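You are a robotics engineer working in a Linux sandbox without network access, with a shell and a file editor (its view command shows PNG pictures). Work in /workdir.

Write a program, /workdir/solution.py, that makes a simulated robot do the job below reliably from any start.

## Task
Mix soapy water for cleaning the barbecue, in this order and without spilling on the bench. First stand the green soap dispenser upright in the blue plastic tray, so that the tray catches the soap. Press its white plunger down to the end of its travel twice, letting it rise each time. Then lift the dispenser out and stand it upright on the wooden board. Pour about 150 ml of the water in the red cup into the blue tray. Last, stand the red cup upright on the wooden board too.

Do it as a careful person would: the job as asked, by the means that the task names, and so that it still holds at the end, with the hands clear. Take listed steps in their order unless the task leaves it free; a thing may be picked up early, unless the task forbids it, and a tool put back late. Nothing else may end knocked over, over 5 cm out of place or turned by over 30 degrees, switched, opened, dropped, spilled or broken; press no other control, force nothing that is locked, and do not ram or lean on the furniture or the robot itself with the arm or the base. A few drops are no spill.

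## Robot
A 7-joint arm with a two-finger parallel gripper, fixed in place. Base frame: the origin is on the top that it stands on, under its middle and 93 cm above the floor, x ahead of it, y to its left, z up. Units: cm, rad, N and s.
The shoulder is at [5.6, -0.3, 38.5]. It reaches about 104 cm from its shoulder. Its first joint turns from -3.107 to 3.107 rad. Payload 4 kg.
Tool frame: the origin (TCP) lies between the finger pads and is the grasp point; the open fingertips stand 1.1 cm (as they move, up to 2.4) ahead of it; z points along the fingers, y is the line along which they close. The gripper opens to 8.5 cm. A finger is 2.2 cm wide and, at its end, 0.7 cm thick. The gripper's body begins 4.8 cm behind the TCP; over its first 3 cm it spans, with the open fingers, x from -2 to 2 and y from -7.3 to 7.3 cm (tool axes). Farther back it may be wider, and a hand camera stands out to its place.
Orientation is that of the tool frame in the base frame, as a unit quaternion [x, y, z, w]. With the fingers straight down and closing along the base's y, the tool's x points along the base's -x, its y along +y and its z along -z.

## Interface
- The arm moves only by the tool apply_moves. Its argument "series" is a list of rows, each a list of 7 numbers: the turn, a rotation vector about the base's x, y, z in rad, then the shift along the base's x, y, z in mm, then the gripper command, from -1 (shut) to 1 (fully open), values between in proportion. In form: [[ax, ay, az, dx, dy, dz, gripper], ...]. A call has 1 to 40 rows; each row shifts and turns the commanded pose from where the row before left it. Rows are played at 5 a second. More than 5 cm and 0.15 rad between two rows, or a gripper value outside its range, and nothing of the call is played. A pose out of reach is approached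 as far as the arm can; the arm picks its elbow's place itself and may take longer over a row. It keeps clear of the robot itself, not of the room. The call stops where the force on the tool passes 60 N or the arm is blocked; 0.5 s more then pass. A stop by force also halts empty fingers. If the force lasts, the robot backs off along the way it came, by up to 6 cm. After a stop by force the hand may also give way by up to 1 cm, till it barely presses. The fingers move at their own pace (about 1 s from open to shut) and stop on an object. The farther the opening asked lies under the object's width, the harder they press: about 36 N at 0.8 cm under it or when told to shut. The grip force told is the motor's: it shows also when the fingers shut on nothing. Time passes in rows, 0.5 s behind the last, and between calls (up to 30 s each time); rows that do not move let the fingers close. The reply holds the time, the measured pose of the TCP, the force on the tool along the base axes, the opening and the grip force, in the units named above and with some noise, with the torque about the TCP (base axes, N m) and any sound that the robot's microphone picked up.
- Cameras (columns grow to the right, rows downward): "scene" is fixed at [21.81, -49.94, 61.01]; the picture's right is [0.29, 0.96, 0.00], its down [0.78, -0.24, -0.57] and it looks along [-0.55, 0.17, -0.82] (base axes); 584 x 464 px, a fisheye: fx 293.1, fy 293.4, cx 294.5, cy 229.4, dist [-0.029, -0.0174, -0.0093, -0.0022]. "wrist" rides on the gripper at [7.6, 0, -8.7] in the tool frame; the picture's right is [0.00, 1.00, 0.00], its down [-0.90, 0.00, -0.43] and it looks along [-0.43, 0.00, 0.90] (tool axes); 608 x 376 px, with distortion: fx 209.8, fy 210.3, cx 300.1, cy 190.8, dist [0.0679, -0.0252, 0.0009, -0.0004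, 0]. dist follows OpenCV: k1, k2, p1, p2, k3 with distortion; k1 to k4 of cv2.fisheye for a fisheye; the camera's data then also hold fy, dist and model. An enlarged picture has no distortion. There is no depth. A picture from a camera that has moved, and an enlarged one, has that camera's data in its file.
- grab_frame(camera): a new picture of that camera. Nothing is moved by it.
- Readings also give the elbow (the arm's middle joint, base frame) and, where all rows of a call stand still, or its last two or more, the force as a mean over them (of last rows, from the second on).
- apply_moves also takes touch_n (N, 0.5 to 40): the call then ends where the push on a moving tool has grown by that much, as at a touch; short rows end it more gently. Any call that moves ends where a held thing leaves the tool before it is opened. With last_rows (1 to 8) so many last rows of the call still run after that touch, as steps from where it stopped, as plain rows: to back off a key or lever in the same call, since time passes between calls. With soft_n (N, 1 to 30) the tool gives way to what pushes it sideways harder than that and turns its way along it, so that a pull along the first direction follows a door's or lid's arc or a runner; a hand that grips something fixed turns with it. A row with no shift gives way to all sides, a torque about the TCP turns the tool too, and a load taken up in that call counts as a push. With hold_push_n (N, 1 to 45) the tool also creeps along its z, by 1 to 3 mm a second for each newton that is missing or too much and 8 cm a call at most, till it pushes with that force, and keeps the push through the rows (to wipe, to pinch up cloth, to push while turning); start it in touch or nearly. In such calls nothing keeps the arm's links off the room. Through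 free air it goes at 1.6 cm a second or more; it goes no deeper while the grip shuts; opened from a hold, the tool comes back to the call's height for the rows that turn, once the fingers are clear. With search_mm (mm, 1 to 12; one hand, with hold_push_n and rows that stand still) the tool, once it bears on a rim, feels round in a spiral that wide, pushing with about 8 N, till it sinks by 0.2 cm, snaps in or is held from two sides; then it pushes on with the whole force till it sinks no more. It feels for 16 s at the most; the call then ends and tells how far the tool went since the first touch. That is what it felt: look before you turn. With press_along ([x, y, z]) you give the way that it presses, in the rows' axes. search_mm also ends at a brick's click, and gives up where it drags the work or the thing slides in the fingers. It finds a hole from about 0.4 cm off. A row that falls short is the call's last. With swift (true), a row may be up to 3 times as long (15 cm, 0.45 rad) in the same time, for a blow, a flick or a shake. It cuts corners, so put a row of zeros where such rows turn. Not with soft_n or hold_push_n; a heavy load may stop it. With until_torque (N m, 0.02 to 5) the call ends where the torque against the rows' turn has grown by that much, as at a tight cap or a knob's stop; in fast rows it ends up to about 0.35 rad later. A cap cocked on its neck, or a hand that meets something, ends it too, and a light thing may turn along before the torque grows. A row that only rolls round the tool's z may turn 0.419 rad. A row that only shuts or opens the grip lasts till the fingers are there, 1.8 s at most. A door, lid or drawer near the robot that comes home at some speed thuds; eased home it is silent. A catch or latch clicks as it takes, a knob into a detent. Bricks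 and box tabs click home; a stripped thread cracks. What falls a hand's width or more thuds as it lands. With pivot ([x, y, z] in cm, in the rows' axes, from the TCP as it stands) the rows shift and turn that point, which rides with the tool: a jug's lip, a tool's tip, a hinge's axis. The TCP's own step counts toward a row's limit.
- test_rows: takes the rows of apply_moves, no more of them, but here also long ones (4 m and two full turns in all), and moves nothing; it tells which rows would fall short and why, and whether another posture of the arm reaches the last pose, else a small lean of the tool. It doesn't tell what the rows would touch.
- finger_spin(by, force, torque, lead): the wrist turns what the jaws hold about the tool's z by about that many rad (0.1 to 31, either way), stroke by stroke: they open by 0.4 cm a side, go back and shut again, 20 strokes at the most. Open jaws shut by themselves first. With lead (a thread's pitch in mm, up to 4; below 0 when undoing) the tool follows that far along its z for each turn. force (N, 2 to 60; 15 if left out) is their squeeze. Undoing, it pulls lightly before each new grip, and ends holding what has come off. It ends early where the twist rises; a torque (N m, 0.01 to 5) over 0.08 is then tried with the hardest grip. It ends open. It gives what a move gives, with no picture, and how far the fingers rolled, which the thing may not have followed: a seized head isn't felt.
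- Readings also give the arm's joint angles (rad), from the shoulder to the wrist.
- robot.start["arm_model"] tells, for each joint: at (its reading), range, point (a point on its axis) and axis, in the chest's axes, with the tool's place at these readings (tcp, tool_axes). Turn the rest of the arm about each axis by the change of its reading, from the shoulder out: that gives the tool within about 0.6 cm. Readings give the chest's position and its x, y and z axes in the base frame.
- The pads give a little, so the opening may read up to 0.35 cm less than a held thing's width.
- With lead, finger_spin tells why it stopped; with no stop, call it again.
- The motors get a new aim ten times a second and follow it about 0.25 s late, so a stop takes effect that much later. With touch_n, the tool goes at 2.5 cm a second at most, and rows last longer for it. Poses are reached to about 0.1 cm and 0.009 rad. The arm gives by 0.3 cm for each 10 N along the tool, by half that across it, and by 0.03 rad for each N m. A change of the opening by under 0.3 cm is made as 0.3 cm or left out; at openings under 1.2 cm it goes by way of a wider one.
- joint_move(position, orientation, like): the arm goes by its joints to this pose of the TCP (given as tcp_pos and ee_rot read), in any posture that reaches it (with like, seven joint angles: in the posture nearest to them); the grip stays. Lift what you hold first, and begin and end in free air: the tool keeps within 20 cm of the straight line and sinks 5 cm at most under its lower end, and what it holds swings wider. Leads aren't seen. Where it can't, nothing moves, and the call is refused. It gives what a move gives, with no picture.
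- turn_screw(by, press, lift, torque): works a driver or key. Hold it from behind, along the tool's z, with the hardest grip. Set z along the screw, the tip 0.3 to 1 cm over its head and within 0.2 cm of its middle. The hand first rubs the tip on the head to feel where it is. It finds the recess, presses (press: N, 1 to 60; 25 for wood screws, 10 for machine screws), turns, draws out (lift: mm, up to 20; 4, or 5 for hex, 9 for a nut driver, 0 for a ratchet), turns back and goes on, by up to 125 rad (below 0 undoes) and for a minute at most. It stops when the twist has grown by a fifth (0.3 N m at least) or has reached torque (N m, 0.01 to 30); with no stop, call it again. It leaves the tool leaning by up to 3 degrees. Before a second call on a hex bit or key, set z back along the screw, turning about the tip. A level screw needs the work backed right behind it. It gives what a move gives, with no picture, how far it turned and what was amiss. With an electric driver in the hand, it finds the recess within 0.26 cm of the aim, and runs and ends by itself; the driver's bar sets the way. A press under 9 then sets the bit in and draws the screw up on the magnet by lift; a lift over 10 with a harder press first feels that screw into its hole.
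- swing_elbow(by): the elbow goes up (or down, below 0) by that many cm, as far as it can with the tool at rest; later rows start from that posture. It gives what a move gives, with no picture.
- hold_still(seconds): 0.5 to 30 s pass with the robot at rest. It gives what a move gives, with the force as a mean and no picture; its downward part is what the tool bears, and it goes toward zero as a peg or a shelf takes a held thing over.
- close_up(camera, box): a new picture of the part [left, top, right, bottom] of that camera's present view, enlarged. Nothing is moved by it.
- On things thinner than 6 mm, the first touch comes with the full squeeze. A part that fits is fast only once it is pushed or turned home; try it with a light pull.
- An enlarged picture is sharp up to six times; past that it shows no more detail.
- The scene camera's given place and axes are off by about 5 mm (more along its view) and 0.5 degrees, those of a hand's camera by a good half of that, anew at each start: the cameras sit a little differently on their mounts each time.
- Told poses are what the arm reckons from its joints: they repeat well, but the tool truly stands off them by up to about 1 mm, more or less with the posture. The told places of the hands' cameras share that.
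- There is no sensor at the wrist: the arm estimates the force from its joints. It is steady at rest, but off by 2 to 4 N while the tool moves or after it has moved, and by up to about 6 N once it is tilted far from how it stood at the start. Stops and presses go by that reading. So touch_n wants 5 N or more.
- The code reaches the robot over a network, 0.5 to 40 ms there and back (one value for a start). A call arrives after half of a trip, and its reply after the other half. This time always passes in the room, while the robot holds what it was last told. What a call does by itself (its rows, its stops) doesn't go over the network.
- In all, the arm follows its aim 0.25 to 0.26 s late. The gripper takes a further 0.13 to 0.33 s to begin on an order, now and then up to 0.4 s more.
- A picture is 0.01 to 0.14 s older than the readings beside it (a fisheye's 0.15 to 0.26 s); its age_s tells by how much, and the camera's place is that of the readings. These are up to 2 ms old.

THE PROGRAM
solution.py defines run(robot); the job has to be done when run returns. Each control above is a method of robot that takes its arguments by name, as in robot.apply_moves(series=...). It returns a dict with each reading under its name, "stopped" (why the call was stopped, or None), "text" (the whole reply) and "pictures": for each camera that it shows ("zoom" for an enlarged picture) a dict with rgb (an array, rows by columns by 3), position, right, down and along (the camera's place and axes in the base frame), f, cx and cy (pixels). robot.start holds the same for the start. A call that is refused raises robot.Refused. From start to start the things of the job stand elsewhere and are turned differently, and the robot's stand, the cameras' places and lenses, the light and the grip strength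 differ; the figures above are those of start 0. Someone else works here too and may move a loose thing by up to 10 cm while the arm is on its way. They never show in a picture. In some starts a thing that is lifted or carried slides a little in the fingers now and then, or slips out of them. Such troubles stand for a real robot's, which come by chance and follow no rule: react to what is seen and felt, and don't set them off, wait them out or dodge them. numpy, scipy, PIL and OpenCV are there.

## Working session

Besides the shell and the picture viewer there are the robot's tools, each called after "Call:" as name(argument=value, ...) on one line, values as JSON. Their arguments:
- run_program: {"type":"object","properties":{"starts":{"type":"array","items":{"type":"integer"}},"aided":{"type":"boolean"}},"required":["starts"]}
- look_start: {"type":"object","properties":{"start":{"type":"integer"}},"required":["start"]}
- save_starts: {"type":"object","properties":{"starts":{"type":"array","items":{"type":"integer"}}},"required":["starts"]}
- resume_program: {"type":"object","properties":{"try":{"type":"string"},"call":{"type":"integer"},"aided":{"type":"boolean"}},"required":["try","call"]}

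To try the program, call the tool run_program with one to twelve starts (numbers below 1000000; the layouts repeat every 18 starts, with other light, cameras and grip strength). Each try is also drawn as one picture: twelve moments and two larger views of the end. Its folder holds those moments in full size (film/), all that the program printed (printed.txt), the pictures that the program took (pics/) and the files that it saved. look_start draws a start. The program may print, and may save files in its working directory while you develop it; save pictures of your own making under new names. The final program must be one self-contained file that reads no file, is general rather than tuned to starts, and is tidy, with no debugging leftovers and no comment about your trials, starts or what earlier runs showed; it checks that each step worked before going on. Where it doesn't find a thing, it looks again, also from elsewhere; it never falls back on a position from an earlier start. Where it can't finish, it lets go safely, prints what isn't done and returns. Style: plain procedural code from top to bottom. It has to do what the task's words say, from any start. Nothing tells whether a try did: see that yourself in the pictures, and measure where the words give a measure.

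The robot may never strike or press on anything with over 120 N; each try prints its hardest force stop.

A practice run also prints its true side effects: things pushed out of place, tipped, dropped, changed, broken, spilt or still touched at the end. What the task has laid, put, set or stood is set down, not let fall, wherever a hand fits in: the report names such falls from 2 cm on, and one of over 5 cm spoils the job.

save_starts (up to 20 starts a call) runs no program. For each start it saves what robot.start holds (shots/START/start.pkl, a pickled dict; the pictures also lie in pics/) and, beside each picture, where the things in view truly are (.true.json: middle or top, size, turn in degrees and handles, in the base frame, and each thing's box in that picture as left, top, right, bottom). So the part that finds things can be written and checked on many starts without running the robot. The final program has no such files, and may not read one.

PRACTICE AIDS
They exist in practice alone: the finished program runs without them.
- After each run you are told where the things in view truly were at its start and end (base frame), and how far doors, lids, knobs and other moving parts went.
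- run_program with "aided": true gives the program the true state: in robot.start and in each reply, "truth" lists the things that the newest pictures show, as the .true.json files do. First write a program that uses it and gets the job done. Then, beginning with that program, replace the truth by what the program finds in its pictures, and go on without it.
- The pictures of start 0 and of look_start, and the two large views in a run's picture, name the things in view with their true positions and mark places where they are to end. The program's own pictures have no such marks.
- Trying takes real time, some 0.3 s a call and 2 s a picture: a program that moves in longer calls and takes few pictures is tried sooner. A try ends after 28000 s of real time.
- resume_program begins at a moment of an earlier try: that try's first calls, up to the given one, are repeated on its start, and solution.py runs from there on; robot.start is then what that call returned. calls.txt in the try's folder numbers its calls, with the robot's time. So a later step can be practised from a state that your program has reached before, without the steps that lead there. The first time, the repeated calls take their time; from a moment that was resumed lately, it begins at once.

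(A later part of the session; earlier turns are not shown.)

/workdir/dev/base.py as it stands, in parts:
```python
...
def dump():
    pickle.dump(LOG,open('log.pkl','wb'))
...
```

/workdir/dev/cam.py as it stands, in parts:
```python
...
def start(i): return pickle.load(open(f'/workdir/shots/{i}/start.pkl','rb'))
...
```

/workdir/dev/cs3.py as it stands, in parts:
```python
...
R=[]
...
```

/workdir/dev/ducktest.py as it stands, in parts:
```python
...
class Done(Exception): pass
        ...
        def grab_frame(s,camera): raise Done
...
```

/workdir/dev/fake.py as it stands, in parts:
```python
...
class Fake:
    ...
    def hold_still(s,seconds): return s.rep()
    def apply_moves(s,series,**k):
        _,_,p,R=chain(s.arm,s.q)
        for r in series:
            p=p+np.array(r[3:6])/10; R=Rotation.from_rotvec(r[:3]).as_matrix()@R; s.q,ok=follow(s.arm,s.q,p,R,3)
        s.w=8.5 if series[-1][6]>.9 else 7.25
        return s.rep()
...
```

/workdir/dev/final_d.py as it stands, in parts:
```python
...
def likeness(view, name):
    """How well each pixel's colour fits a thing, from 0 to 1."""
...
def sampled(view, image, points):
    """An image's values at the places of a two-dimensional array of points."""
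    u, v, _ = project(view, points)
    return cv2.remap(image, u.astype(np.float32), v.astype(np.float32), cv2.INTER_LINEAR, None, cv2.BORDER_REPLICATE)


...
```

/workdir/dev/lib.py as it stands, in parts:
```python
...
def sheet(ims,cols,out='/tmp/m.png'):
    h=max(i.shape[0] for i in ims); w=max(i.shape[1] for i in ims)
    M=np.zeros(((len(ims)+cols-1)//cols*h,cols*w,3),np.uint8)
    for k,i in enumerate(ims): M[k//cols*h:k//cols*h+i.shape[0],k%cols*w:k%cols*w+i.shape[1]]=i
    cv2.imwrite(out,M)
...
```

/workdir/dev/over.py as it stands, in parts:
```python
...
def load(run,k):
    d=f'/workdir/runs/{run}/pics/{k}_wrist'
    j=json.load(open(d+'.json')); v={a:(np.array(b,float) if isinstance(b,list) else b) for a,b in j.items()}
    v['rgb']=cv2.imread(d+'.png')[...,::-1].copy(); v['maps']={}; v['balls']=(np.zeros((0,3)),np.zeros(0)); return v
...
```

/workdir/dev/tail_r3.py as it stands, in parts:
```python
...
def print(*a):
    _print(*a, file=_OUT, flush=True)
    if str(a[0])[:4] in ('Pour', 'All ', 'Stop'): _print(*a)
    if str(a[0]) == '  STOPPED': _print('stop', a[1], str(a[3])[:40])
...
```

View /workdir/dev/sheet.png

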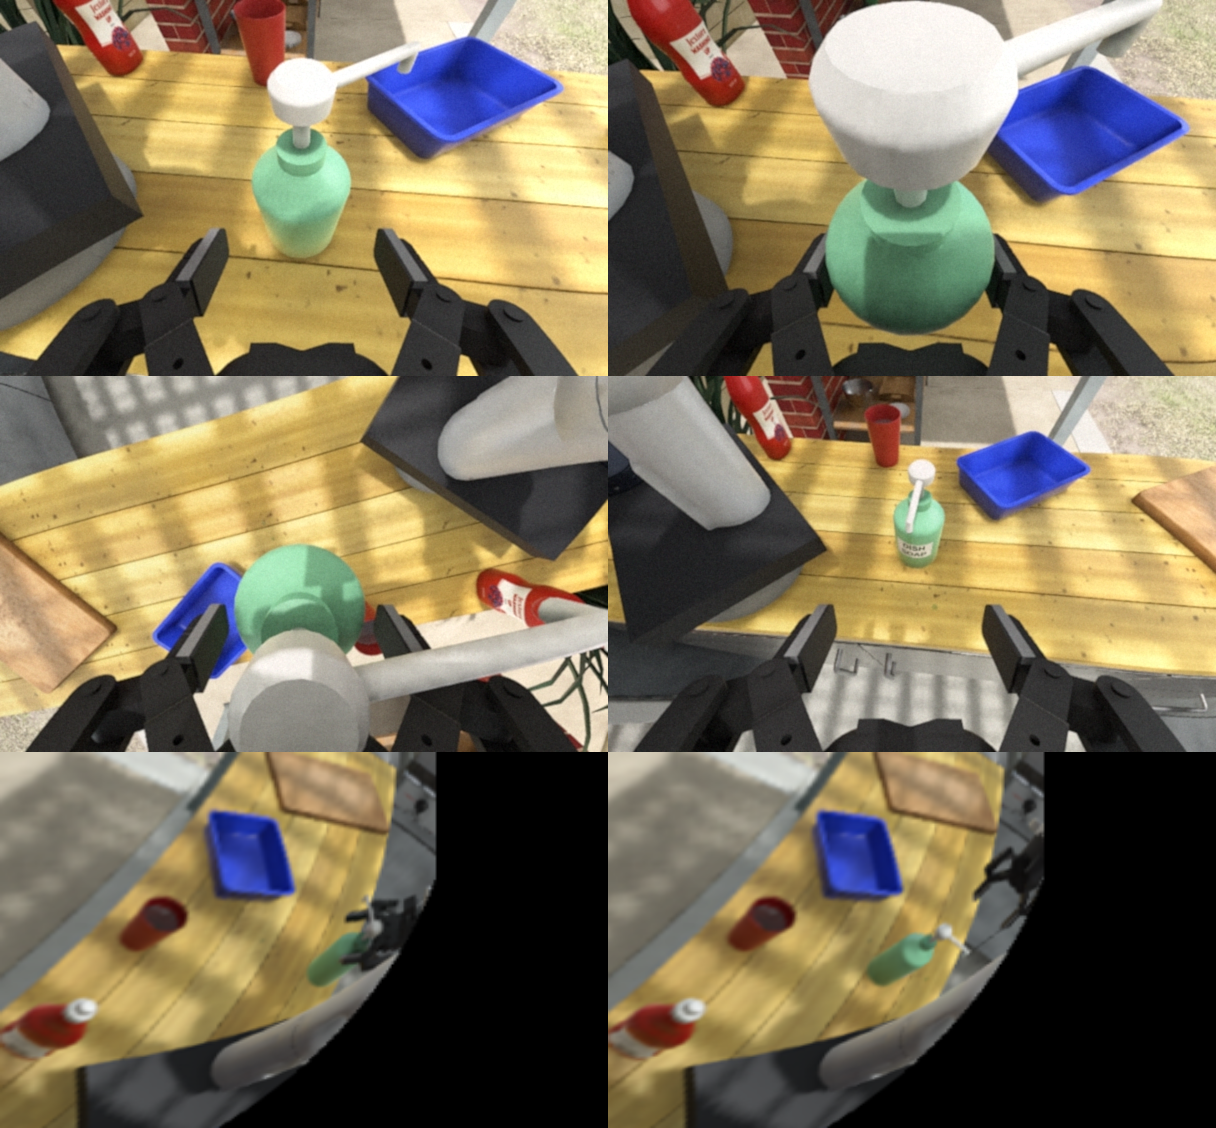

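```bash
cd /workdir; cat build.sh; cat dev/tail.py; ls -t dev | head -30; ls runs | grep -v -E "^0(4[4-7])" | tail -12; grep -l "robot.start" dev/*.py
```

```text
#!/bin/bash
cd /workdir; cat parts/*.py "$@" > solution.py; python -c "import ast;ast.parse(open('solution.py').read())"; wc -l solution.py


# ======== development logging ========
import pickle as _pickle, time as _time, traceback as _tb
np.set_printoptions(linewidth=200, suppress=True, precision=2)
_OUT = open('debug.txt', 'w'); _print = print
def print(*a):
    _print(*a, file=_OUT, flush=True)
    if str(a[0])[:4] in ('Pour', 'All ', 'Stop'): _print(*a)
    if str(a[0]) == '  STOPPED': _print('stop', a[1], str(a[3])[:40])
_LOG = []; _VIEWS = []; _TRUTH = {}; _JOB = {}
_NAMES = {'board': 'wooden board', 'tray': 'blue plastic tray', 'dispenser': 'dish soap dispenser', 'cup': 'plastic cup', 'bottle': 'washing-up liquid'}
class _Proxy:
    def __init__(s, r):
        s._r = r; s.start = r.start; s.Refused = r.Refused; s.n = 0; s.clock = 0
        for t in r.start.get('truth', []): _TRUTH[t['name']] = t
    def __getattr__(s, name):
        f = getattr(s._r, name)
        def call(**k):
            s.n += 1
            try: r = f(**k)
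            except s._r.Refused as e:
                print('  REFUSED', s.n, name, str(e)[:300]); raise
            for t in r.get('truth', []) or []: _TRUTH[t['name']] = t
            s.clock = r.get('clock', s.clock)
            _LOG.append((s.n, name, k, {a: b for a, b in r.items() if a != 'pictures'}))
            if r.get('stopped') and 'as much as was asked' not in r['text']: print('  STOPPED', s.n, name, r['stopped'], r['text'][:300].replace('\n', ' | '))
            if name == 'joint_move':
                d = np.abs(np.array(r['joint angles']) - k['like']).max()
                if d > 0.25: print('  off plan', s.n, np.array(k['like']), r['joint angles'])
            return r
        return call
def _tag(): return '[%3d %5.1fs]' % (_JOB['job']['robot'].n, _JOB['job']['robot'].clock)
def _err(name, p):
    t = _TRUTH.get(_NAMES.get(name))
    if t is None: return '%s@(%.1f,%.1f)' % (name[:4], p[0], p[1])
    s = '%s(%.2f,%.2f' % (name[:4], p[0] - t['centre'][0], p[1] - t['centre'][1])
    if name in ('tray', 'board'): s += ',%.0f' % np.degrees(wrapped(2 * (p[3] - np.radians(t['yaw']))) / 2)
    if name == 'dispenser': s += ',%.0f' % np.degrees(wrapped(p[3] - np.radians(t['yaw'] - 90)))
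    return s + ')'
def _wrap(name, after):
    if name not in globals(): return
    f = globals()[name]
    def g(*a, **k):
        if isinstance(a[0], dict) and 'robot' in a[0]: _JOB['job'] = a[0]
        t = _time.process_time(); r = f(*a, **k); after(r, _time.process_time() - t, *a, **k); return r
    globals()[name] = g
def _keep(r, t, job, *a, **k):
    _VIEWS.append({'view': {a: b for a, b in r.items() if a != 'maps'}, 'truth': dict(_TRUTH), 'n': job['robot'].n, 'q': job['q'], 'width': job['width'],
                   'things': {a: b.copy() for a, b in job['things'].items()}, 'held': _pickle.loads(_pickle.dumps(job['held'])), 'shift': job['camera_shift']})
_wrap('as_view', _keep)
_wrap('find_things', lambda r, t, job, *a: print(_tag(), 'find', ' '.join(_err(n, p) for n, p in job['things'].items()), '%.1fs' % t))
def _looked(r, t, job, view, wanted):
    old = _VIEWS[-1]['things']; _VIEWS[-1]['wanted'] = wanted
    moved = ' '.join('MOVED ' + _err(n, p) for n, p in job['things'].items() if n != wanted and n in old and np.abs(p - old[n]).max() > 0.01)
    if wanted is None:
        if moved: print(_tag(), 'scene look', moved)
        return
    q = fitted(view, wanted, job['things'][wanted])
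    print(_tag(), 'look', _err(wanted, job['things'][wanted]), 'q%.2f s%.2f' % q[1:], 'UNSEEN' if r is None else 'm%.1f' % r, moved)
_wrap('update_things', _looked)
def _short(r):
    if isinstance(r, dict): return {k: round(float(v), 2) for k, v in r.items() if np.ndim(v) == 0 and not isinstance(v, (str, dict))}
    return r
for _n in ('duck', 'lift', 'take', 'carry', 'glimpse', 'lower', 'stands_on', 'stroke', 'close_in', 'pour', 'pump', 'travel', 'stand', 'let_go'):
    _wrap(_n, lambda r, t, job, *a, _n=_n, **k: print(_tag(), _n, [x for x in a if isinstance(x, str)], '->', _short(r), 'tcp', job['tcp'], 'w', job['width'], 'q', job['q'], '%.1fs' % t))
_wrap('route', lambda r, t, job, goal: r[1] > 0.8 and print(_tag(), 'route', goal, 'cost %.2f %.1fs' % (r[1], t)))
_wrap('stances', lambda r, t, *a, **k: (t > 1.5 or r['cost'].min(initial=50) > 5) and print(_tag(), 'stances n=%d best %.2f %.1fs' % (len(r['cost']), r['cost'].min(initial=50), t)))
_wrap('spout_turn', lambda r, t, *a: print('      spout %.0f clarity %.2f' % (np.degrees(r[0]), r[1])))
_wrap('water_in_cup', lambda r, t, job, way: print(_tag(), 'water', r[0] and round(r[0]), 'lean %.0f' % np.degrees(r[1]), 'true tilt', _TRUTH.get('plastic cup', {}).get('tilt')))
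def _load(r, t, job):
    h = job['held']; T = _TRUTH.get(_NAMES[h['name']])
    print(_tag(), 'load grip %.1f foot z %.1f' % (-h['foot'] @ h['axes'][:, 2], r), *(('true %.1f tilt' % T['foot_top_z'][0], T['tilt']) if T else ()))
_wrap('look_at_load', _load)
_wrap('tip', lambda r, t, job, way, tilt: print(_tag(), 'tip %.1f' % np.degrees(tilt)))
_wrap('scene_shift', lambda r, t, job, name, view: print(_tag(), 'scene', name, r if r is None else '%.1f' % r))
def _lying(r, t, *a, **k):
    T, P = _TRUTH.get('dish soap dispenser'), _TRUTH.get('dish soap pump')
    print('   toppled', r[0], r[1], 'q%.2f %.1fs' % (r[2], t), *(('true', T['centre'], T['tilt'], 'pump', P and P['centre']) if T else ()))
_wrap('toppled_pose', _lying)
_wrap('set_upright', lambda r, t, job: print(_tag(), 'set_upright', r))
#EXTRA
_run = run
def run(robot):
    try: _run(_Proxy(robot))
    except Exception: print(_tb.format_exc()); _print(_tb.format_exc()[-300:])
    _pickle.dump({'log': _LOG, 'views': _VIEWS, 'arm_model': robot.start['arm_model'], 'chest position': robot.start['chest position']}, open('log.pkl', 'wb'))
sheet.png
s1073.png
rl.py
final_d.py
head4.py
over.png
over3.py
over2.py
over.py
sheet.py
final_c.py
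tail_r3.py
head3.py
touch.pkl
head2.py
head1.png
held_s.pkl
head1.py
collect_held.py
tail_r2.py
tail_r1.py
cup1024.png
low1051.png
slips038.png
final_b.py
odd.sh
tail.py
ducktest.py
nets3.py
netstart.py
039_start1037
039_start1050
039_start1051
039_start1052
039_start1053
039_start1054
039_start1055
040_start1024
040_start1051
041_start1051
042_start1051
043_start1051
dev/cal_pour.py
dev/final_a.py
dev/final_b.py
dev/final_c.py
dev/final_d.py
dev/tail.py
dev/tail_r1.py
dev/tail_r2.py
dev/tail_r3.py
```

```bash
cd /workdir && cat dev/tail_r3.py; cat > solution.py <<'EOF'
import numpy as np
from scipy.spatial.transform import Rotation
np.set_printoptions(precision=2, suppress=True, linewidth=200)
def show(tag, r):
    T={t['name']:t for t in r.get('truth',[])}
    d,p=T.get('dish soap dispenser'),T.get('dish soap pump')
    print(tag, r.get('tcp_pos'), 'w',r.get('width'),'F',r.get('wrist_force'),'M',r.get('moment'), r.get('stopped'), d and (d['centre'],d['tilt'],d['yaw'],d['foot_top_z']), p and p['centre'])
def run(robot):
    r=robot.start
    print(r.keys()); print(r['text']); show('start',r)
    tool=Rotation.from_quat(r['ee_rot']).as_matrix(); print(tool)
    show('pic',robot.grab_frame(camera='wrist'))
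    show('hold',robot.hold_still(seconds=1.0))
    show('pic',robot.grab_frame(camera='wrist'))
    show('open',robot.apply_moves(series=[[0,0,0,0,0,0,1]]*4))
    show('pic',robot.grab_frame(camera='wrist'))
    for i in range(2):
        show('back',robot.apply_moves(series=[[0,0,0,*(-13.3*tool[:,2]),1]]*3))
        show('hold',robot.hold_still(seconds=1.0))
        show('pic',robot.grab_frame(camera='wrist'))
EOF
```

```text
# ======== development logging ========
import pickle as _pickle, time as _time, traceback as _tb
np.set_printoptions(linewidth=200, suppress=True, precision=2)
_OUT = open('debug.txt', 'w'); _print = print
def print(*a):
    _print(*a, file=_OUT, flush=True)
    if str(a[0])[:4] in ('Pour', 'All ', 'Stop'): _print(*a)
    if str(a[0]) == '  STOPPED': _print('stop', a[1], str(a[3])[:40])
_LOG = []; _VIEWS = []; _TRUTH = {}; _JOB = {}
_NAMES = {'board': 'wooden board', 'tray': 'blue plastic tray', 'dispenser': 'dish soap dispenser', 'cup': 'plastic cup', 'bottle': 'washing-up liquid'}
class _Proxy:
    def __init__(s, r):
        s._r = r; s.start = r.start; s.Refused = r.Refused; s.n = 0; s.clock = 0
        for t in r.start.get('truth', []): _TRUTH[t['name']] = t
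    def __getattr__(s, name):
        f = getattr(s._r, name)
        def call(**k):
            s.n += 1
            try: r = f(**k)
            except s._r.Refused as e:
                print('  REFUSED', s.n, name, str(e)[:300]); raise
            for t in r.get('truth', []) or []: _TRUTH[t['name']] = t
            s.clock = r.get('clock', s.clock)
            _LOG.append((s.n, name, k, {a: b for a, b in r.items() if a != 'pictures'}))
            if r.get('stopped') and 'as much as was asked' not in r['text']: print('  STOPPED', s.n, name, r['stopped'], r['text'][:300].replace('\n', ' | '))
            if name == 'joint_move':
                d = np.abs(np.array(r['joint angles']) - k['like']).max()
                if d > 0.25: print('  off plan', s.n, np.array(k['like']), r['joint angles'])
            return r
        return call
def _tag(): return '[%3d %5.1fs]' % (_JOB['job']['robot'].n, _JOB['job']['robot'].clock)
def _err(name, p):
    t = _TRUTH.get(_NAMES.get(name))
    if t is None: return '%s@(%.1f,%.1f)' % (name[:4], p[0], p[1])
    s = '%s(%.2f,%.2f' % (name[:4], p[0] - t['centre'][0], p[1] - t['centre'][1])
    if name in ('tray', 'board'): s += ',%.0f' % np.degrees(wrapped(2 * (p[3] - np.radians(t['yaw']))) / 2)
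    if name == 'dispenser': s += ',%.0f' % np.degrees(wrapped(p[3] - np.radians(t['yaw'] - 90)))
    return s + ')'
def _wrap(name, after):
    if name not in globals(): return
    f = globals()[name]
    def g(*a, **k):
        if isinstance(a[0], dict) and 'robot' in a[0]: _JOB['job'] = a[0]
        t = _time.process_time(); r = f(*a, **k); after(r, _time.process_time() - t, *a, **k); return r
    globals()[name] = g
def _keep(r, t, job, *a, **k):
    _VIEWS.append({'view': {a: b for a, b in r.items() if a != 'maps'}, 'truth': dict(_TRUTH), 'n': job['robot'].n, 'q': job['q'], 'width': job['width'],
                   'things': {a: b.copy() for a, b in job['things'].items()}, 'held': _pickle.loads(_pickle.dumps(job['held'])), 'shift': job['camera_shift']})
_wrap('as_view', _keep)
_wrap('find_things', lambda r, t, job, *a: print(_tag(), 'find', ' '.join(_err(n, p) for n, p in job['things'].items()), '%.1fs' % t))
def _looked(r, t, job, view, wanted):
    old = _VIEWS[-1]['things']; _VIEWS[-1]['wanted'] = wanted
    moved = ' '.join('MOVED ' + _err(n, p) for n, p in job['things'].items() if n != wanted and n in old and np.abs(p - old[n]).max() > 0.01)
    if wanted is None:
        if moved: print(_tag(), 'scene look', moved)
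        return
    q = fitted(view, wanted, job['things'][wanted])
    print(_tag(), 'look', _err(wanted, job['things'][wanted]), 'q%.2f s%.2f' % q[1:], 'UNSEEN' if r is None else 'm%.1f' % r, moved)
_wrap('update_things', _looked)
def _short(r):
    if isinstance(r, dict): return {k: round(float(v), 2) for k, v in r.items() if np.ndim(v) == 0 and not isinstance(v, (str, dict))}
    return r
for _n in ('duck', 'lift', 'take', 'carry', 'glimpse', 'lower', 'stands_on', 'stroke', 'close_in', 'pour', 'pump', 'travel', 'stand', 'let_go'):
    _wrap(_n, lambda r, t, job, *a, _n=_n, **k: print(_tag(), _n, [x for x in a if isinstance(x, str)], '->', _short(r), 'tcp', job['tcp'], 'w', job['width'], 'q', job['q'], '%.1fs' % t))
_wrap('route', lambda r, t, job, goal: r[1] > 0.8 and print(_tag(), 'route', goal, 'cost %.2f %.1fs' % (r[1], t)))
_wrap('stances', lambda r, t, *a, **k: (t > 1.5 or r['cost'].min(initial=50) > 5) and print(_tag(), 'stances n=%d best %.2f %.1fs' % (len(r['cost']), r['cost'].min(initial=50), t)))
_wrap('spout_turn', lambda r, t, *a: print('      spout %.0f clarity %.2f' % (np.degrees(r[0]), r[1])))
_wrap('water_in_cup', lambda r, t, job, way: print(_tag(), 'water', r[0] and round(r[0]), 'lean %.0f' % np.degrees(r[1]), 'true tilt', _TRUTH.get('plastic cup', {}).get('tilt')))
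def _load(r, t, job):
    h = job['held']; T = _TRUTH.get(_NAMES[h['name']])
    print(_tag(), 'load grip %.1f foot z %.1f' % (-h['foot'] @ h['axes'][:, 2], r), *(('true %.1f tilt' % T['foot_top_z'][0], T['tilt']) if T else ()))
_wrap('look_at_load', _load)
_wrap('tip', lambda r, t, job, way, tilt: print(_tag(), 'tip %.1f' % np.degrees(tilt)))
_wrap('scene_shift', lambda r, t, job, name, view: print(_tag(), 'scene', name, r if r is None else '%.1f' % r))
def _lying(r, t, *a, **k):
    T, P = _TRUTH.get('dish soap dispenser'), _TRUTH.get('dish soap pump')
    print('   toppled', r[0], r[1], 'q%.2f %.1fs' % (r[2], t), *(('true', T['centre'], T['tilt'], 'pump', P and P['centre']) if T else ()))
_wrap('toppled_pose', _lying)
_wrap('set_upright', lambda r, t, job: print(_tag(), 'set_upright', r))

import base64 as _b
_ST=_pickle.loads(_b.b64decode(b'gASVCgcAAAAAAAB9lCiMBnRoaW5nc5R9lCiMBWJlbmNolIwWbnVtcHkuX2NvcmUubXVsdGlhcnJheZSMDF9yZWNvbnN0cnVjdJSTlIwFbnVtcHmUjAduZGFycmF5lJOUSwCFlEMBYpSHlFKUKEsBSwSFlGgHjAVkdHlwZZSTlIwCZjiUiYiHlFKUKEsDjAE8lE5OTkr/////Sv////9LAHSUYolDIAAAAAAAACxAAAAAAAAAKEAAAAAAAAAAABgtRFT7Ifk/lHSUYowEdHJheZRoBmgJSwCFlGgLh5RSlChLAUsEhZRoE4lDIIDcWb9wQjxA4kDopaxPK0AAAAAAAAAAAPDcj8LKZgJAlHSUYowFYm9hcmSUaAZoCUsAhZRoC4eUUpQoSwFLBIWUaBOJQyAQ20sRwzYxQMBuio3r+kHAAAAAAAAAAAAzuDU1a2MHQJR0lGKMA2N1cJRoBmgJSwCFlGgLh5RSlChLAUsEhZRoE4lDIJX5SJwTSjVA3i/rY0L1RUAAAAAAAAAAAAAAAAAAAAAAlHSUYowGYm90dGxllGgGaAlLAIWUaAuHlFKUKEsBSwSFlGgTiUMgS9vtMpODPEBKn03IIDZQQAAAAAAAAAAArppzdx0QqD+UdJRidYwEaGVsZJR9lCiMBG5hbWWUjAlkaXNwZW5zZXKUjANkaXCUaASMBnNjYWxhcpSTlGgQjAJmOJSJiIeUUpQoSwNoFE5OTkr/////Sv////9LAHSUYkMI1ut78+nO6j+UhpRSlIwEdHVybpRoOmg9Qwg6nVKiRt/BP5SGlFKUjARheGVzlGgGaAlLAIWUaAuHlFKUKEsBSwNLA4aUaBCMAmY4lImIh5RSlChLA2gUTk5OSv////9K/////0sAdJRiiUNI94Mzk36c5z9VQpHNRlS7v7P3RuSuU+U/X53efAQAwr8N/BNlj67vv6DaITykwGe/lfqKKPEf5T9Rmy/D9XG3vywaC7pi2+e/lHSUYowEZm9vdJRoBmgJSwCFlGgLh5RSlChLAUsDhZRoTYlDGPOZDLC8+hXAIFZwzg3spb8b93qF5JkaQJR0lGKMB3VwcmlnaHSUiHWMBXNoaWZ0lGgGaAlLAIWUaAuHlFKUKEsBSwOFlGgTiUMYJkmSJEmS1D9ZfMVXfMWnv8ZXfMVXfMW/lHSUYowJYXJtX21vZGVslH2UKIwCYXSUXZQoR7+kSRKYiPhiRz/DWOIZZSvUR7/h6rNnoPkJRz//W3azu4PPRz+32/SH/LkkRz/w4MnZ00WNR0AEpG8VYZEVZYwFcmFuZ2WUXZQoXZQoR8AIb0SRKYiQR0AIb0SRKYiQZV2UKEfAAZfG+9Jz1kdAAZfG+9Jz1mVdlChHwAhvRJEpiJBHQAhvRJEpiJBlXZQoRz+h37k4m1IAR0AEPu9eyAx0ZV2UKEfACG9EkSmIkEdACG9EkSmIkGVdlChHwABWGRFI/aBHQABWGRFI/aBlXZQoR8AIb0SRKYiQR0AIb0SRKYiQZWWMBXBvaW50lF2UKF2UKEdAGAA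AAAAAAEcAAAAAAAAAAEfAKaj1wo9cKWVdlChHQBfrhR64UexHv+FHrhR64UhHAAAAAAAAAABlXZQoR0AiPXCj1wo9R7/0zMzMzMzNR0A0zMzMzMzNZV2UKEdAJ/Cj1wo9cUe/69cKPXCj10dARNMzMzMzM2VdlChHQDsFHrhR64VHQCKj1wo9cKRHQD9rhR64UexlXZQoR0BBZ64UeuFIR0AseuFHrhR7R0A6MzMzMzMzZV2UKEdAQWeuFHrhSEdALHrhR64Ue0dAIuuFHrhR7GVljARheGlzlF2UKF2UKEcAAAAAAAAAAEcAAAAAAAAAAEc/8AAAAAAAAGVdlChHP6RGc4HX2/VHP+/5ckdFOO9HAAAAAAAAAABlXZQoR7/DQ5WBBiTdRz94k3S8an76R7/vopx3mmtRZV2UKEe/324uscQyykc/68G9pRGc4Ec/tHrhR64Ue2VdlChHv+eT3Zf2K2tHv92bPQfIS15HP9+O801qFh5lXZQoR7/hB8hLXcxkRz/rF1jiGWUsR79Nfb9If8uSZV2UKEe/RvAGjbi6x0c/Q6kqMFUyYUc/8AAAAAAAAGVljAZzbGlkZXOUXZQoiYmJiYmJiWWMA3RjcJRdlChHQEFo9cKPXClHQCx1wo9cKPZHwBMAAAAAAABljAl0b29sX2F4ZXOUXZQoXZQoR7/wAAAAAAAARwAAAAAAAAAAR79G8AaNuLrHZV2UKEcAAAAAAAAAAEc/8AAAAAAAAEe/Q6kqMFUyYWVdlChHP0bwBo24usdHv0OpKjBVMmFHv/AAAAAAAABlZXWMDmNoZXN0IHBvc2l0aW9ulF2UKEc/hHrhR64Ue0e/lHrhR64Ue0dAQzwo9cKPXGV1Lg=='))
def run(robot):
    job={"robot":robot,"arm":arm_model(_ST),"things":_ST['things'],"scene":{},"held":_ST['held'],"grip":squeeze("dispenser"),
         "camera_shift":_ST['shift'],"dice":np.random.default_rng(0)}
    _JOB['job']=job
    noted(job,robot.hold_still(seconds=0.5))
    _lower=globals()['lower']; n=[0]
    def fake(job,foot,tool):
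        r=_lower(job,foot,tool); n[0]+=1
        return r and n[0]>2
    globals()['lower']=fake
    stand(job,"dispenser","tray"); _print("stood")
_run = run
def run(robot):
    try: _run(_Proxy(robot))
    except Exception: print(_tb.format_exc()); _print(_tb.format_exc()[-300:])
    _pickle.dump({'log': _LOG, 'views': _VIEWS, 'arm_model': robot.start['arm_model'], 'chest position': robot.start['chest position']}, open('log.pkl', 'wb'))
```

Call:
resume_program(try="046_start1073", call=38, aided=true)

```text
start 1073: the program ran to its end; ended at 69 s after 11 calls; force stops 0; side effects: soap pump is still touched; picture: runs/048_start1073/film.png
truly, at the start (base frame, cm): dish soap dispenser middle [23.1, -19.7, 6.6], turned 83.0 degrees; blue plastic tray middle [52.3, -19.0, 2.8], turned 168.0 degrees; dish soap pump middle [24.3, -19.9, 16.5], slid to -0.0 (shut 0.0, open 1.3); wooden board middle [73.5, -58.2, 1.1], turned -108.0 degrees; plastic cup middle [37.2, 6.4, 5.0], turned 88.0 degrees
truly, at the end (base frame, cm): dish soap dispenser middle [21.4, -23.8, 11.4], turned 80.0 degrees; blue plastic tray middle [52.3, -19.0, 2.8], turned 168.0 degrees; dish soap pump middle [23.1, -23.1, 21.1], slid to -0.0 (shut 0.0, open 1.3); wooden board middle [73.5, -58.2, 1.1], turned -108.0 degrees; plastic cup middle [37.2, 6.4, 5.0], turned 88.0 degrees
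truly, parts that move: dish soap pump slides from 0 (shut) to 13 (open) mm: -0 at the start, -0 to -0 on the way, -0 at the end
dict_keys(['stopped', 'text', 'clock', 'tcp_pos', 'ee_rot', 'wrist_force', 'moment', 'width', 'grip_force', 'joint angles', 'elbow', 'chest position', 'chest axes', 'truth', 'pictures', 'arm_model'])
clock: 59.8
tcp_pos: [26.35, -14.82, 12.77]
ee_rot: [0.75, 0.455, 0.411, -0.248]
wrist_force: [3.0, 2.3, -3.8]
moment: [-0.36, -0.14, 0.3]
width: 6.63
grip_force: 0.0
joint angles: [-1.124, 1.037, 0.328, 2.039, 2.306, -1.265, 0.15]
elbow: [21.21, -33.0, 59.72]
chest position: [-0.0, -0.01, 38.47]
chest axes: [[1.0, 0.0001, 0.0], [-0.0001, 1.0, 0.0], [0.0, 0.0, 1.0]]
stopped: the held thing left the tool; the commanded pose is now the measured one
start [26.35, -14.82, 12.77] w 6.63 F [3.0, 2.3, -3.8] M [-0.36, -0.14, 0.3] the held thing left the tool; the commanded pose is now the measured one ([24.4, -18.1, 7.0], 8, 80.0, [-0.1, 14.2]) [26.3, -17.1, 16.8]
[[ 0.25  0.89  0.39]
 [ 0.48 -0.46  0.75]
 [ 0.84  0.   -0.54]]
pic None w None F None M None None ([24.4, -18.1, 7.0], 8, 80.0, [-0.1, 14.2]) [26.3, -17.1, 16.8]
hold [26.31, -14.96, 12.79] w 6.63 F [3.1, 1.8, -5.0] M [-0.2, -0.17, 0.38] None ([24.4, -18.2, 7.1], 8, 80.0, [-0.1, 14.3]) [26.2, -17.2, 16.8]
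pic None w None F None M None None ([24.4, -18.2, 7.1], 8, 80.0, [-0.1, 14.3]) [26.2, -17.2, 16.8]
open [26.3, -14.96, 12.76] w 8.53 F [3.3, 1.5, -0.5] M [-0.36, -0.01, 0.4] None ([24.4, -18.2, 7.0], 8, 80.0, [-0.1, 14.2]) [26.2, -17.2, 16.7]
pic None w None F None M None None ([24.4, -18.2, 7.0], 8, 80.0, [-0.1, 14.2]) [26.2, -17.2, 16.7]
back [24.79, -17.91, 14.98] w 8.53 F [3.4, 3.8, -4.9] M [-0.25, 0.09, 0.3] None ([22.9, -21.1, 9.2], 8, 80.0, [2.0, 16.4]) [24.7, -20.2, 18.9]
hold [24.81, -17.88, 14.95] w 8.53 F [3.9, 4.0, -4.8] M [-0.28, 0.13, 0.35] None ([23.0, -20.9, 9.2], 7, 80.0, [2.1, 16.3]) [24.7, -20.1, 19.0]
pic None w None F None M None None ([23.0, -20.9, 9.2], 7, 80.0, [2.1, 16.3]) [24.7, -20.1, 19.0]
back [23.15, -20.85, 17.11] w 8.53 F [4.3, 3.4, -5.1] M [-0.2, 0.01, 0.49] None ([21.2, -24.2, 11.4], 9, 80.0, [4.1, 18.6]) [23.1, -23.1, 21.1]
hold [23.18, -20.82, 17.1] w 8.53 F [4.4, 3.5, -5.1] M [-0.22, 0.01, 0.49] None ([21.4, -23.8, 11.4], 6, 80.0, [4.3, 18.4]) [23.1, -23.1, 21.1]
pic None w None F None M None None ([21.4, -23.8, 11.4], 6, 80.0, [4.3, 18.4]) [23.1, -23.1, 21.1]
```

```bash
cd /workdir && ls runs/048_start1073/pics | grep png | tr '\n' ' '; python - <<'EOF'
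import cv2,numpy as np,glob
fs=sorted(glob.glob('runs/048_start1073/pics/*wrist.png'))[-5:]
print(fs)
ims=[cv2.imread(f) for f in (fs[0],fs[2],fs[3],fs[4])]
cv2.imwrite('dev/sheet.png',np.vstack([np.hstack(ims[i:i+2]) for i in range(0,4,2)]))
EOF
cp dev/final_d.py solution.py
```

```text
049_wrist.png 051_wrist.png 053_wrist.png 057_wrist.png 060_wrist.png ['runs/048_start1073/pics/049_wrist.png', 'runs/048_start1073/pics/051_wrist.png', 'runs/048_start1073/pics/053_wrist.png', 'runs/048_start1073/pics/057_wrist.png', 'runs/048_start1073/pics/060_wrist.png']
```

View /workdir/dev/sheet.png

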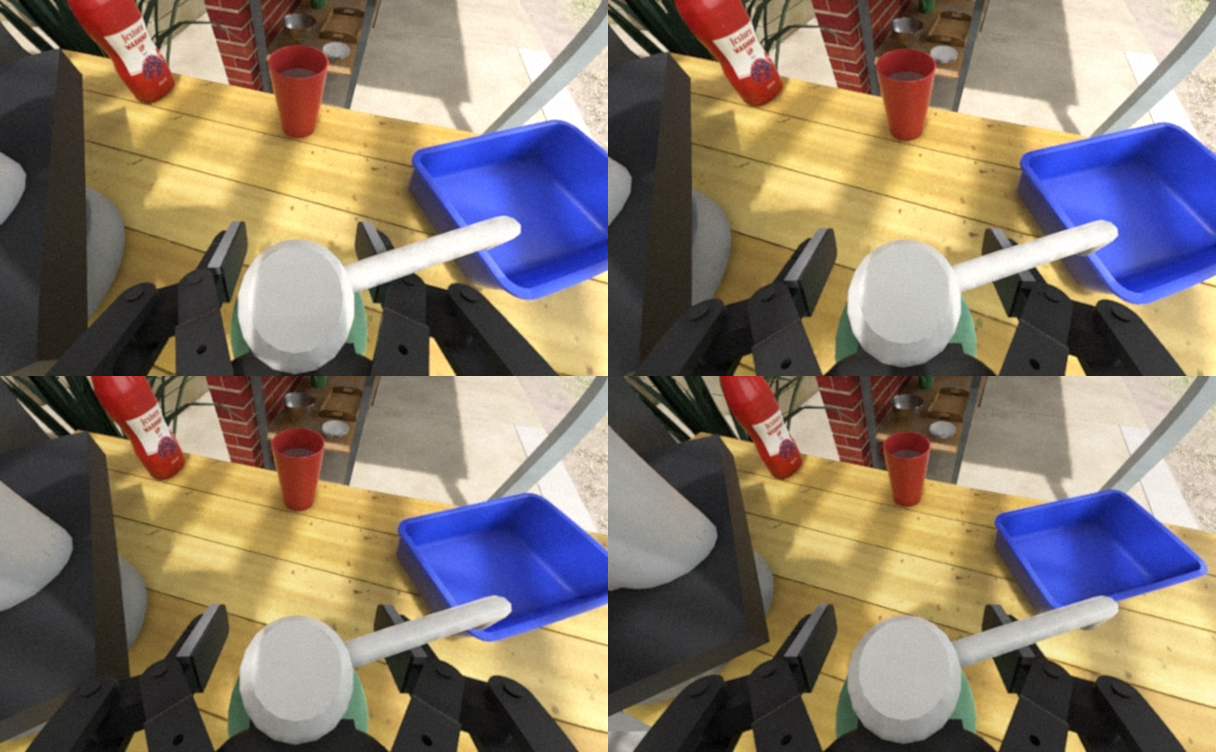

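```bash
cd /workdir && cat > dev/slipouts.py <<'EOF'
import re,glob,os,pickle,numpy as np
for d in sorted(glob.glob('runs/0[1-4]*')):
    if not os.path.exists(d+'/calls.txt'): continue
    if os.path.exists(d+'/log.pkl'):
        try: L=pickle.load(open(d+'/log.pkl','rb'))['log']
        except Exception as e: continue
        for n,name,k,r in L:
            if r.get('stopped') and 'left the tool' in r['stopped']:
                from scipy.spatial.transform import Rotation as R
                t=R.from_quat(r['ee_rot']).as_matrix()
                print(d[5:],'call',n,name[0],'z',r['tcp_pos'][2],'dip %.0f'%np.degrees(-np.arcsin(t[2,2])),'w',r['width'],'Fz',r['wrist_force'][2])
    else:
        L=[l.split() for l in open(d+'/calls.txt')]
        s=''.join(l[3][0] for l in L if len(l)>3)
        for m in re.finditer(r'jaa(?=[jg])',s): 
            if int(d[5:8])>=30: print(d[5:],'call',m.start()+1,'(no log)')
EOF
python dev/slipouts.py
```

```text
016_start19 call 132 a z 14.89 dip 32 w 5.91 Fz -2.5
016_start25 call 39 j z 35.57 dip 40 w 5.91 Fz -1.3
016_start30 call 95 j z 13.4 dip 24 w 5.92 Fz -1.3
020_start5 call 105 j z 15.47 dip 31 w 5.92 Fz 2.5
020_start7 call 120 j z 13.89 dip 25 w 6.04 Fz -2.8
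020_start7 call 174 a z 14.47 dip 32 w 5.97 Fz 5.9
021_start4 call 32 j z 13.92 dip 33 w 6.64 Fz 1.8
022_start15 call 42 j z 13.29 dip 33 w 6.41 Fz 1.9
025_start14 call 52 j z 13.02 dip 33 w 6.64 Fz -1.1
025_start17 call 164 j z 13.49 dip 32 w 6.6 Fz -2.9
025_start4 call 31 j z 13.64 dip 33 w 6.6 Fz 0.6
025_start4 call 81 j z 12.63 dip 33 w 6.6 Fz 1.1
026_start305 call 33 a z 13.21 dip 27 w 6.64 Fz 0.0
026_start305 call 74 j z 16.04 dip 27 w 6.4 Fz -0.5
026_start307 call 33 j z 13.49 dip 27 w 6.4 Fz -1.3
026_start309 call 31 j z 12.88 dip 27 w 6.4 Fz 2.2
028_start17 call 133 j z 12.03 dip 17 w 6.64 Fz -2.4
028_start17 call 181 j z 13.54 dip 33 w 6.64 Fz -0.3
028_start4 call 31 j z 13.65 dip 33 w 6.64 Fz 1.0
028_start4 call 77 j z 12.42 dip 32 w 6.64 Fz 1.6
029_start317 call 35 a z 13.02 dip 33 w 6.63 Fz 1.1
029_start319 call 27 a z 13.27 dip 22 w 6.65 Fz -0.3
029_start324 call 115 a z 16.46 dip 27 w 6.64 Fz -2.5
030_start360 call 49 j z 14.4 dip 42 w 6.64 Fz -1.2
030_start363 call 48 j z 12.48 dip 27 w 6.45 Fz 1.7
030_start363 call 95 j z 16.17 dip 27 w 6.4 Fz 0.8
030_start375 call 121 j z 12.33 dip 27 w 6.65 Fz 1.7
030_start386 call 30 j z 13.82 dip 27 w 6.65 Fz -0.6
031_start400 call 29 j z 12.23 dip 33 w 6.59 Fz -1.7
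032_start432 call 109 a z 16.51 dip 27 w 6.61 Fz -1.8
032_start456 call 67 j z 13.01 dip 42 w 6.64 Fz -1.1
034_start1017 call 146 j z 17.45 dip 27 w 6.67 Fz -1.9
034_start1017 call 329 a z 9.97 dip 61 w 6.63 Fz -1.0
037_start480 call 65 j z 14.38 dip 22 w 6.64 Fz 2.0
037_start485 call 118 j z 11.99 dip 27 w 6.63 Fz -0.4
038_start1022 call 125 (no log)
038_start1029 call 82 (no log)
039_start1032 call 57 (no log)
039_start1051 call 123 (no log)
039_start1051 call 222 (no log)
042_start1051 call 24 j z 18.99 dip 48 w 6.65 Fz -0.1
043_start1051 call 14 j z 15.87 dip 48 w 6.65 Fz -0.3
044_start1058 call 102 (no log)
044_start1061 call 35 (no log)
044_start1061 call 145 (no log)
046_start1073 call 38 (no log)
046_start1079 call 70 (no log)
```

```bash
cd /workdir && python dev/slipouts.py > dev/slipouts.txt; python - <<'EOF'
import os,cv2,numpy as np
ims=[]
for l in open('dev/slipouts.txt'):
    p=l.split(); run,n=p[0],int(p[2])
    if run[:3] in('042','043'): continue
    d='runs/'+run
    calls=[l.split() for l in open(d+'/calls.txt')]
    g=[int(c[0]) for c in calls if len(c)>3 and c[3] in('grab_frame','close_up')]
    if not os.path.isdir(d+'/pics'): continue
    fs=sorted(f for f in os.listdir(d+'/pics') if f.endswith('.png') and not f.startswith('000'))
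    c=[(k,f) for k,f in zip(g,fs) if k>n+1 and 'wrist' in f]
    if not c or len(g)!=len(fs): print('skip',run,n,len(g),len(fs)); continue
    im=cv2.resize(cv2.imread(d+'/pics/'+c[0][1]),(228,141)); cv2.putText(im,f'{run[:3]}/{run[9:]} {n}+{c[0][0]-n}',(2,12),0,0.45,(0,0,255),1); ims.append(im)
while len(ims)%7: ims.append(0*ims[0])
cv2.imwrite('dev/sheet.png',np.vstack([np.hstack(ims[i:i+7]) for i in range(0,len(ims),7)]))
EOF
```

```text
skip 016_start25 39 7 7
skip 016_start30 95 18 18
```

View /workdir/dev/sheet.png

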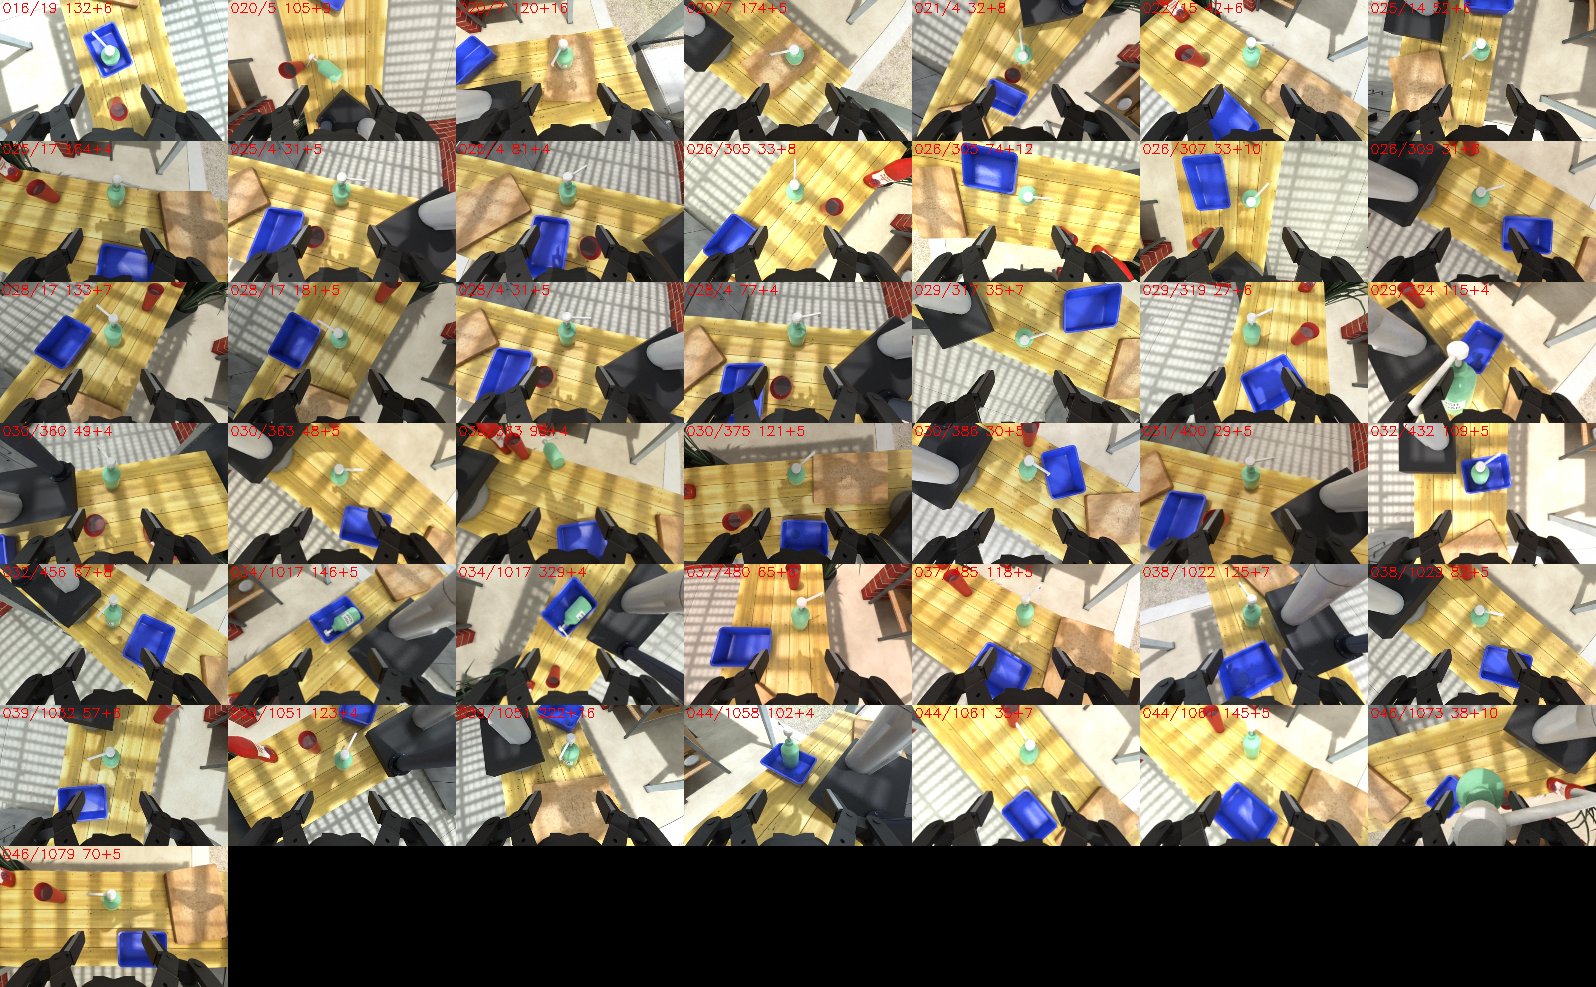

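```bash
cd /workdir && cat > dev/probe_level.py <<'EOF'
import numpy as np
from scipy.spatial.transform import Rotation
def show(tag, r):
    T={t['name']:t for t in r.get('truth',[])}
    d=T.get('dish soap dispenser')
    print(tag, d and (d['centre'],'tilt',d['tilt']), end='; ')
def run(robot):
    r=robot.start
    tool=Rotation.from_quat(r['ee_rot']).as_matrix()
    h=tool[:,2]*[1,1,0]; h/=np.linalg.norm(h)
    print(r['tcp_pos'], r['width']); show('start',r)
    robot.apply_moves(series=[[0,0,0,0,0,0,1]]*4)
    show('open',robot.grab_frame(camera='wrist'))
    print(robot.apply_moves(series=[[0,0,0,*(-40/9*h),1]]*9)['stopped'], end=' ')
    show('level',robot.grab_frame(camera='wrist'))
    robot.apply_moves(series=[[0,0,0,*(-12*tool[:,2]),1]]*5)
    robot.hold_still(seconds=1.0)
    show('back',robot.grab_frame(camera='wrist'))
EOF
cp dev/probe_level.py solution.py
```

```text
(no output)
```

Call:
resume_program(try="046_start1073", call=38, aided=true)

```text
start 1073: the program ran to its end; ended at 67 s after 7 calls; force stops 0; side effects: dish soap dispenser was let fall 5 cm into its place; picture: runs/049_start1073/film.png
truly, at the start (base frame, cm): dish soap dispenser middle [23.1, -19.7, 6.6], turned 83.0 degrees; blue plastic tray middle [52.3, -19.0, 2.8], turned 168.0 degrees; dish soap pump middle [24.3, -19.9, 16.5], slid to -0.0 (shut 0.0, open 1.3); wooden board middle [73.5, -58.2, 1.1], turned -108.0 degrees; plastic cup middle [37.2, 6.4, 5.0], turned 88.0 degrees
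truly, at the end (base frame, cm): dish soap dispenser middle [27.8, -12.6, 6.6], turned 95.0 degrees; blue plastic tray middle [52.3, -19.0, 2.8], turned 168.0 degrees; dish soap pump middle [29.0, -12.5, 16.5], slid to -0.0 (shut 0.0, open 1.3); wooden board middle [73.5, -58.2, 1.1], turned -108.0 degrees; plastic cup middle [37.2, 6.4, 5.0], turned 88.0 degrees
truly, parts that move: dish soap pump slides from 0 (shut) to 13 (open) mm: -0 at the start, -0 to -0 on the way, -0 at the end
[27.46, -12.64, 12.89] 7.48
start ([27.6, -12.3, 11.8], 'tilt', 0); open ([27.8, -12.6, 6.6], 'tilt', 0); None level ([27.8, -12.6, 6.6], 'tilt', 0); back ([27.8, -12.6, 6.6], 'tilt', 0);
```

```bash
cd /workdir && cat > dev/probe_level.py <<'EOF'
import numpy as np
from scipy.spatial.transform import Rotation
def run(robot):
    r=robot.start
    tool=Rotation.from_quat(r['ee_rot']).as_matrix()
    h=tool[:,2]*[1,1,0]; h/=np.linalg.norm(h); up=np.array([0,0,1.])
    def show(tag):
        T={t['name']:t for t in robot.grab_frame(camera='wrist').get('truth',[])}
        d=T.get('dish soap dispenser'); s=robot.hold_still(seconds=0.5)
        print(tag,'tcp',s['tcp_pos'],'Fz',s['wrist_force'][2], d and (d['centre'],'tilt',d['tilt'],'foot',d['foot_top_z'][0]))
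    def mv(v,n,g=1): return robot.apply_moves(series=[[0,0,0,*(10*np.array(v)/n),g]]*n)
    print(r['tcp_pos'], r['width'])
    if r['width']>6.9:
        mv((7.6-r['tcp_pos'][2])*up,20,0.55); mv([0,0,0],4); mv(4.6*up,8); mv(3.6*h,14); show('under')
        mv(2.0*up,8); show('lifted'); mv(-1.1*up,6)
    else: mv([0,0,0],4)
    show('caught')
    mv(-4*h,9); show('level')
    mv(-6*tool[:,2],5); show('back')
EOF
cp dev/probe_level.py solution.py
```

```text
(no output)
```

Call:
resume_program(try="046_start1073", call=38, aided=true)

```text
start 1073: the program ran to its end; ended at 84 s after 18 calls; force stops 0; side effects: soap pump is still touched; picture: runs/050_start1073/film.png
truly, at the start (base frame, cm): dish soap dispenser middle [23.1, -19.7, 6.6], turned 83.0 degrees; blue plastic tray middle [52.3, -19.0, 2.8], turned 168.0 degrees; dish soap pump middle [24.3, -19.9, 16.5], slid to -0.0 (shut 0.0, open 1.3); wooden board middle [73.5, -58.2, 1.1], turned -108.0 degrees; plastic cup middle [37.2, 6.4, 5.0], turned 88.0 degrees
truly, at the end (base frame, cm): dish soap dispenser middle [24.2, -20.2, 10.7], turned 100.0 degrees; blue plastic tray middle [52.3, -19.0, 2.8], turned 168.0 degrees; dish soap pump middle [25.6, -19.6, 20.5], slid to -0.0 (shut 0.0, open 1.3); wooden board middle [73.5, -58.2, 1.1], turned -108.0 degrees; plastic cup middle [37.2, 6.4, 5.0], turned 88.0 degrees; washing-up liquid middle [18.7, 25.7, 11.3], turned 45.0 degrees
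truly, parts that move: dish soap pump slides from 0 (shut) to 13 (open) mm: -0 at the start, -0 to -0 on the way, -0 at the end
[27.46, -12.64, 12.89] 7.48
under tcp [28.82, -9.27, 12.21] Fz -1.1 ([27.7, -12.0, 6.7], 'tilt', 2, 'foot', -0.1)
lifted tcp [28.81, -9.22, 14.15] Fz -6.6 ([27.3, -12.6, 8.5], 'tilt', 8, 'foot', 1.2)
caught tcp [28.83, -9.22, 13.1] Fz -3.2 ([27.4, -12.6, 7.4], 'tilt', 7, 'foot', 0.1)
level tcp [27.34, -12.9, 13.06] Fz -4.8 ([25.8, -16.4, 7.3], 'tilt', 8, 'foot', 0.0)
back tcp [25.35, -17.56, 16.39] Fz -5.7 ([23.6, -21.9, 10.7], 'tilt', 13, 'foot', 3.1)
```

```bash
cd /workdir && cp dev/final_d.py solution.py && cat > dev/hang1.py <<'EOF'
import sys,glob,pickle,json,numpy as np,cv2
sys.path.insert(0,'/workdir/dev')
from final_d import *
# grid on the plane x=1.5 of the tool
Y,Z=np.meshgrid(np.arange(-8,8.01,0.1),np.arange(1.5,-7.01,-0.1))
P=np.stack([0*Y+1.5,Y,Z],-1)
mx=np.zeros(Y.shape,np.float32); cnt=np.zeros(Y.shape); n=0; keep=[]
for f in sorted(glob.glob('runs/0[3-4]*/log.pkl')):
    try: V=pickle.load(open(f,'rb'))['views']
    except Exception: continue
    for v in V:
        w=v['view']
        if w['rgb'].shape[:2]!=(376,608) or v['width']<8.4 or v['held'] is not None or not v['shift'].any(): continue
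        w=dict(w,maps={})
        s=sampled(w,likeness(w,'white'),w['tcp']+P@w['tool'].T)
        l=sampled(w,w['rgb'].max(-1).astype(np.float32)/255,w['tcp']+P@w['tool'].T)
        keep.append((f[5:-8],v['n'],(s*255).astype(np.uint8),(l*255).astype(np.uint8))); cnt+=s>0.5; n+=1
print(n)
pickle.dump(keep,open('dev/hang.pkl','wb'))
L=np.array([k[3] for k in keep])
a=np.clip(cnt/n*20*255,0,255).astype(np.uint8)
im=np.hstack([np.median(L,0).astype(np.uint8),np.percentile(L,99.5,axis=0).astype(np.uint8),a])
cv2.imwrite('dev/sheet.png',cv2.resize(im,None,fx=3,fy=3,interpolation=cv2.INTER_NEAREST))
EOF
OMP_NUM_THREADS=1 python dev/hang1.py
```

```text
1130
```

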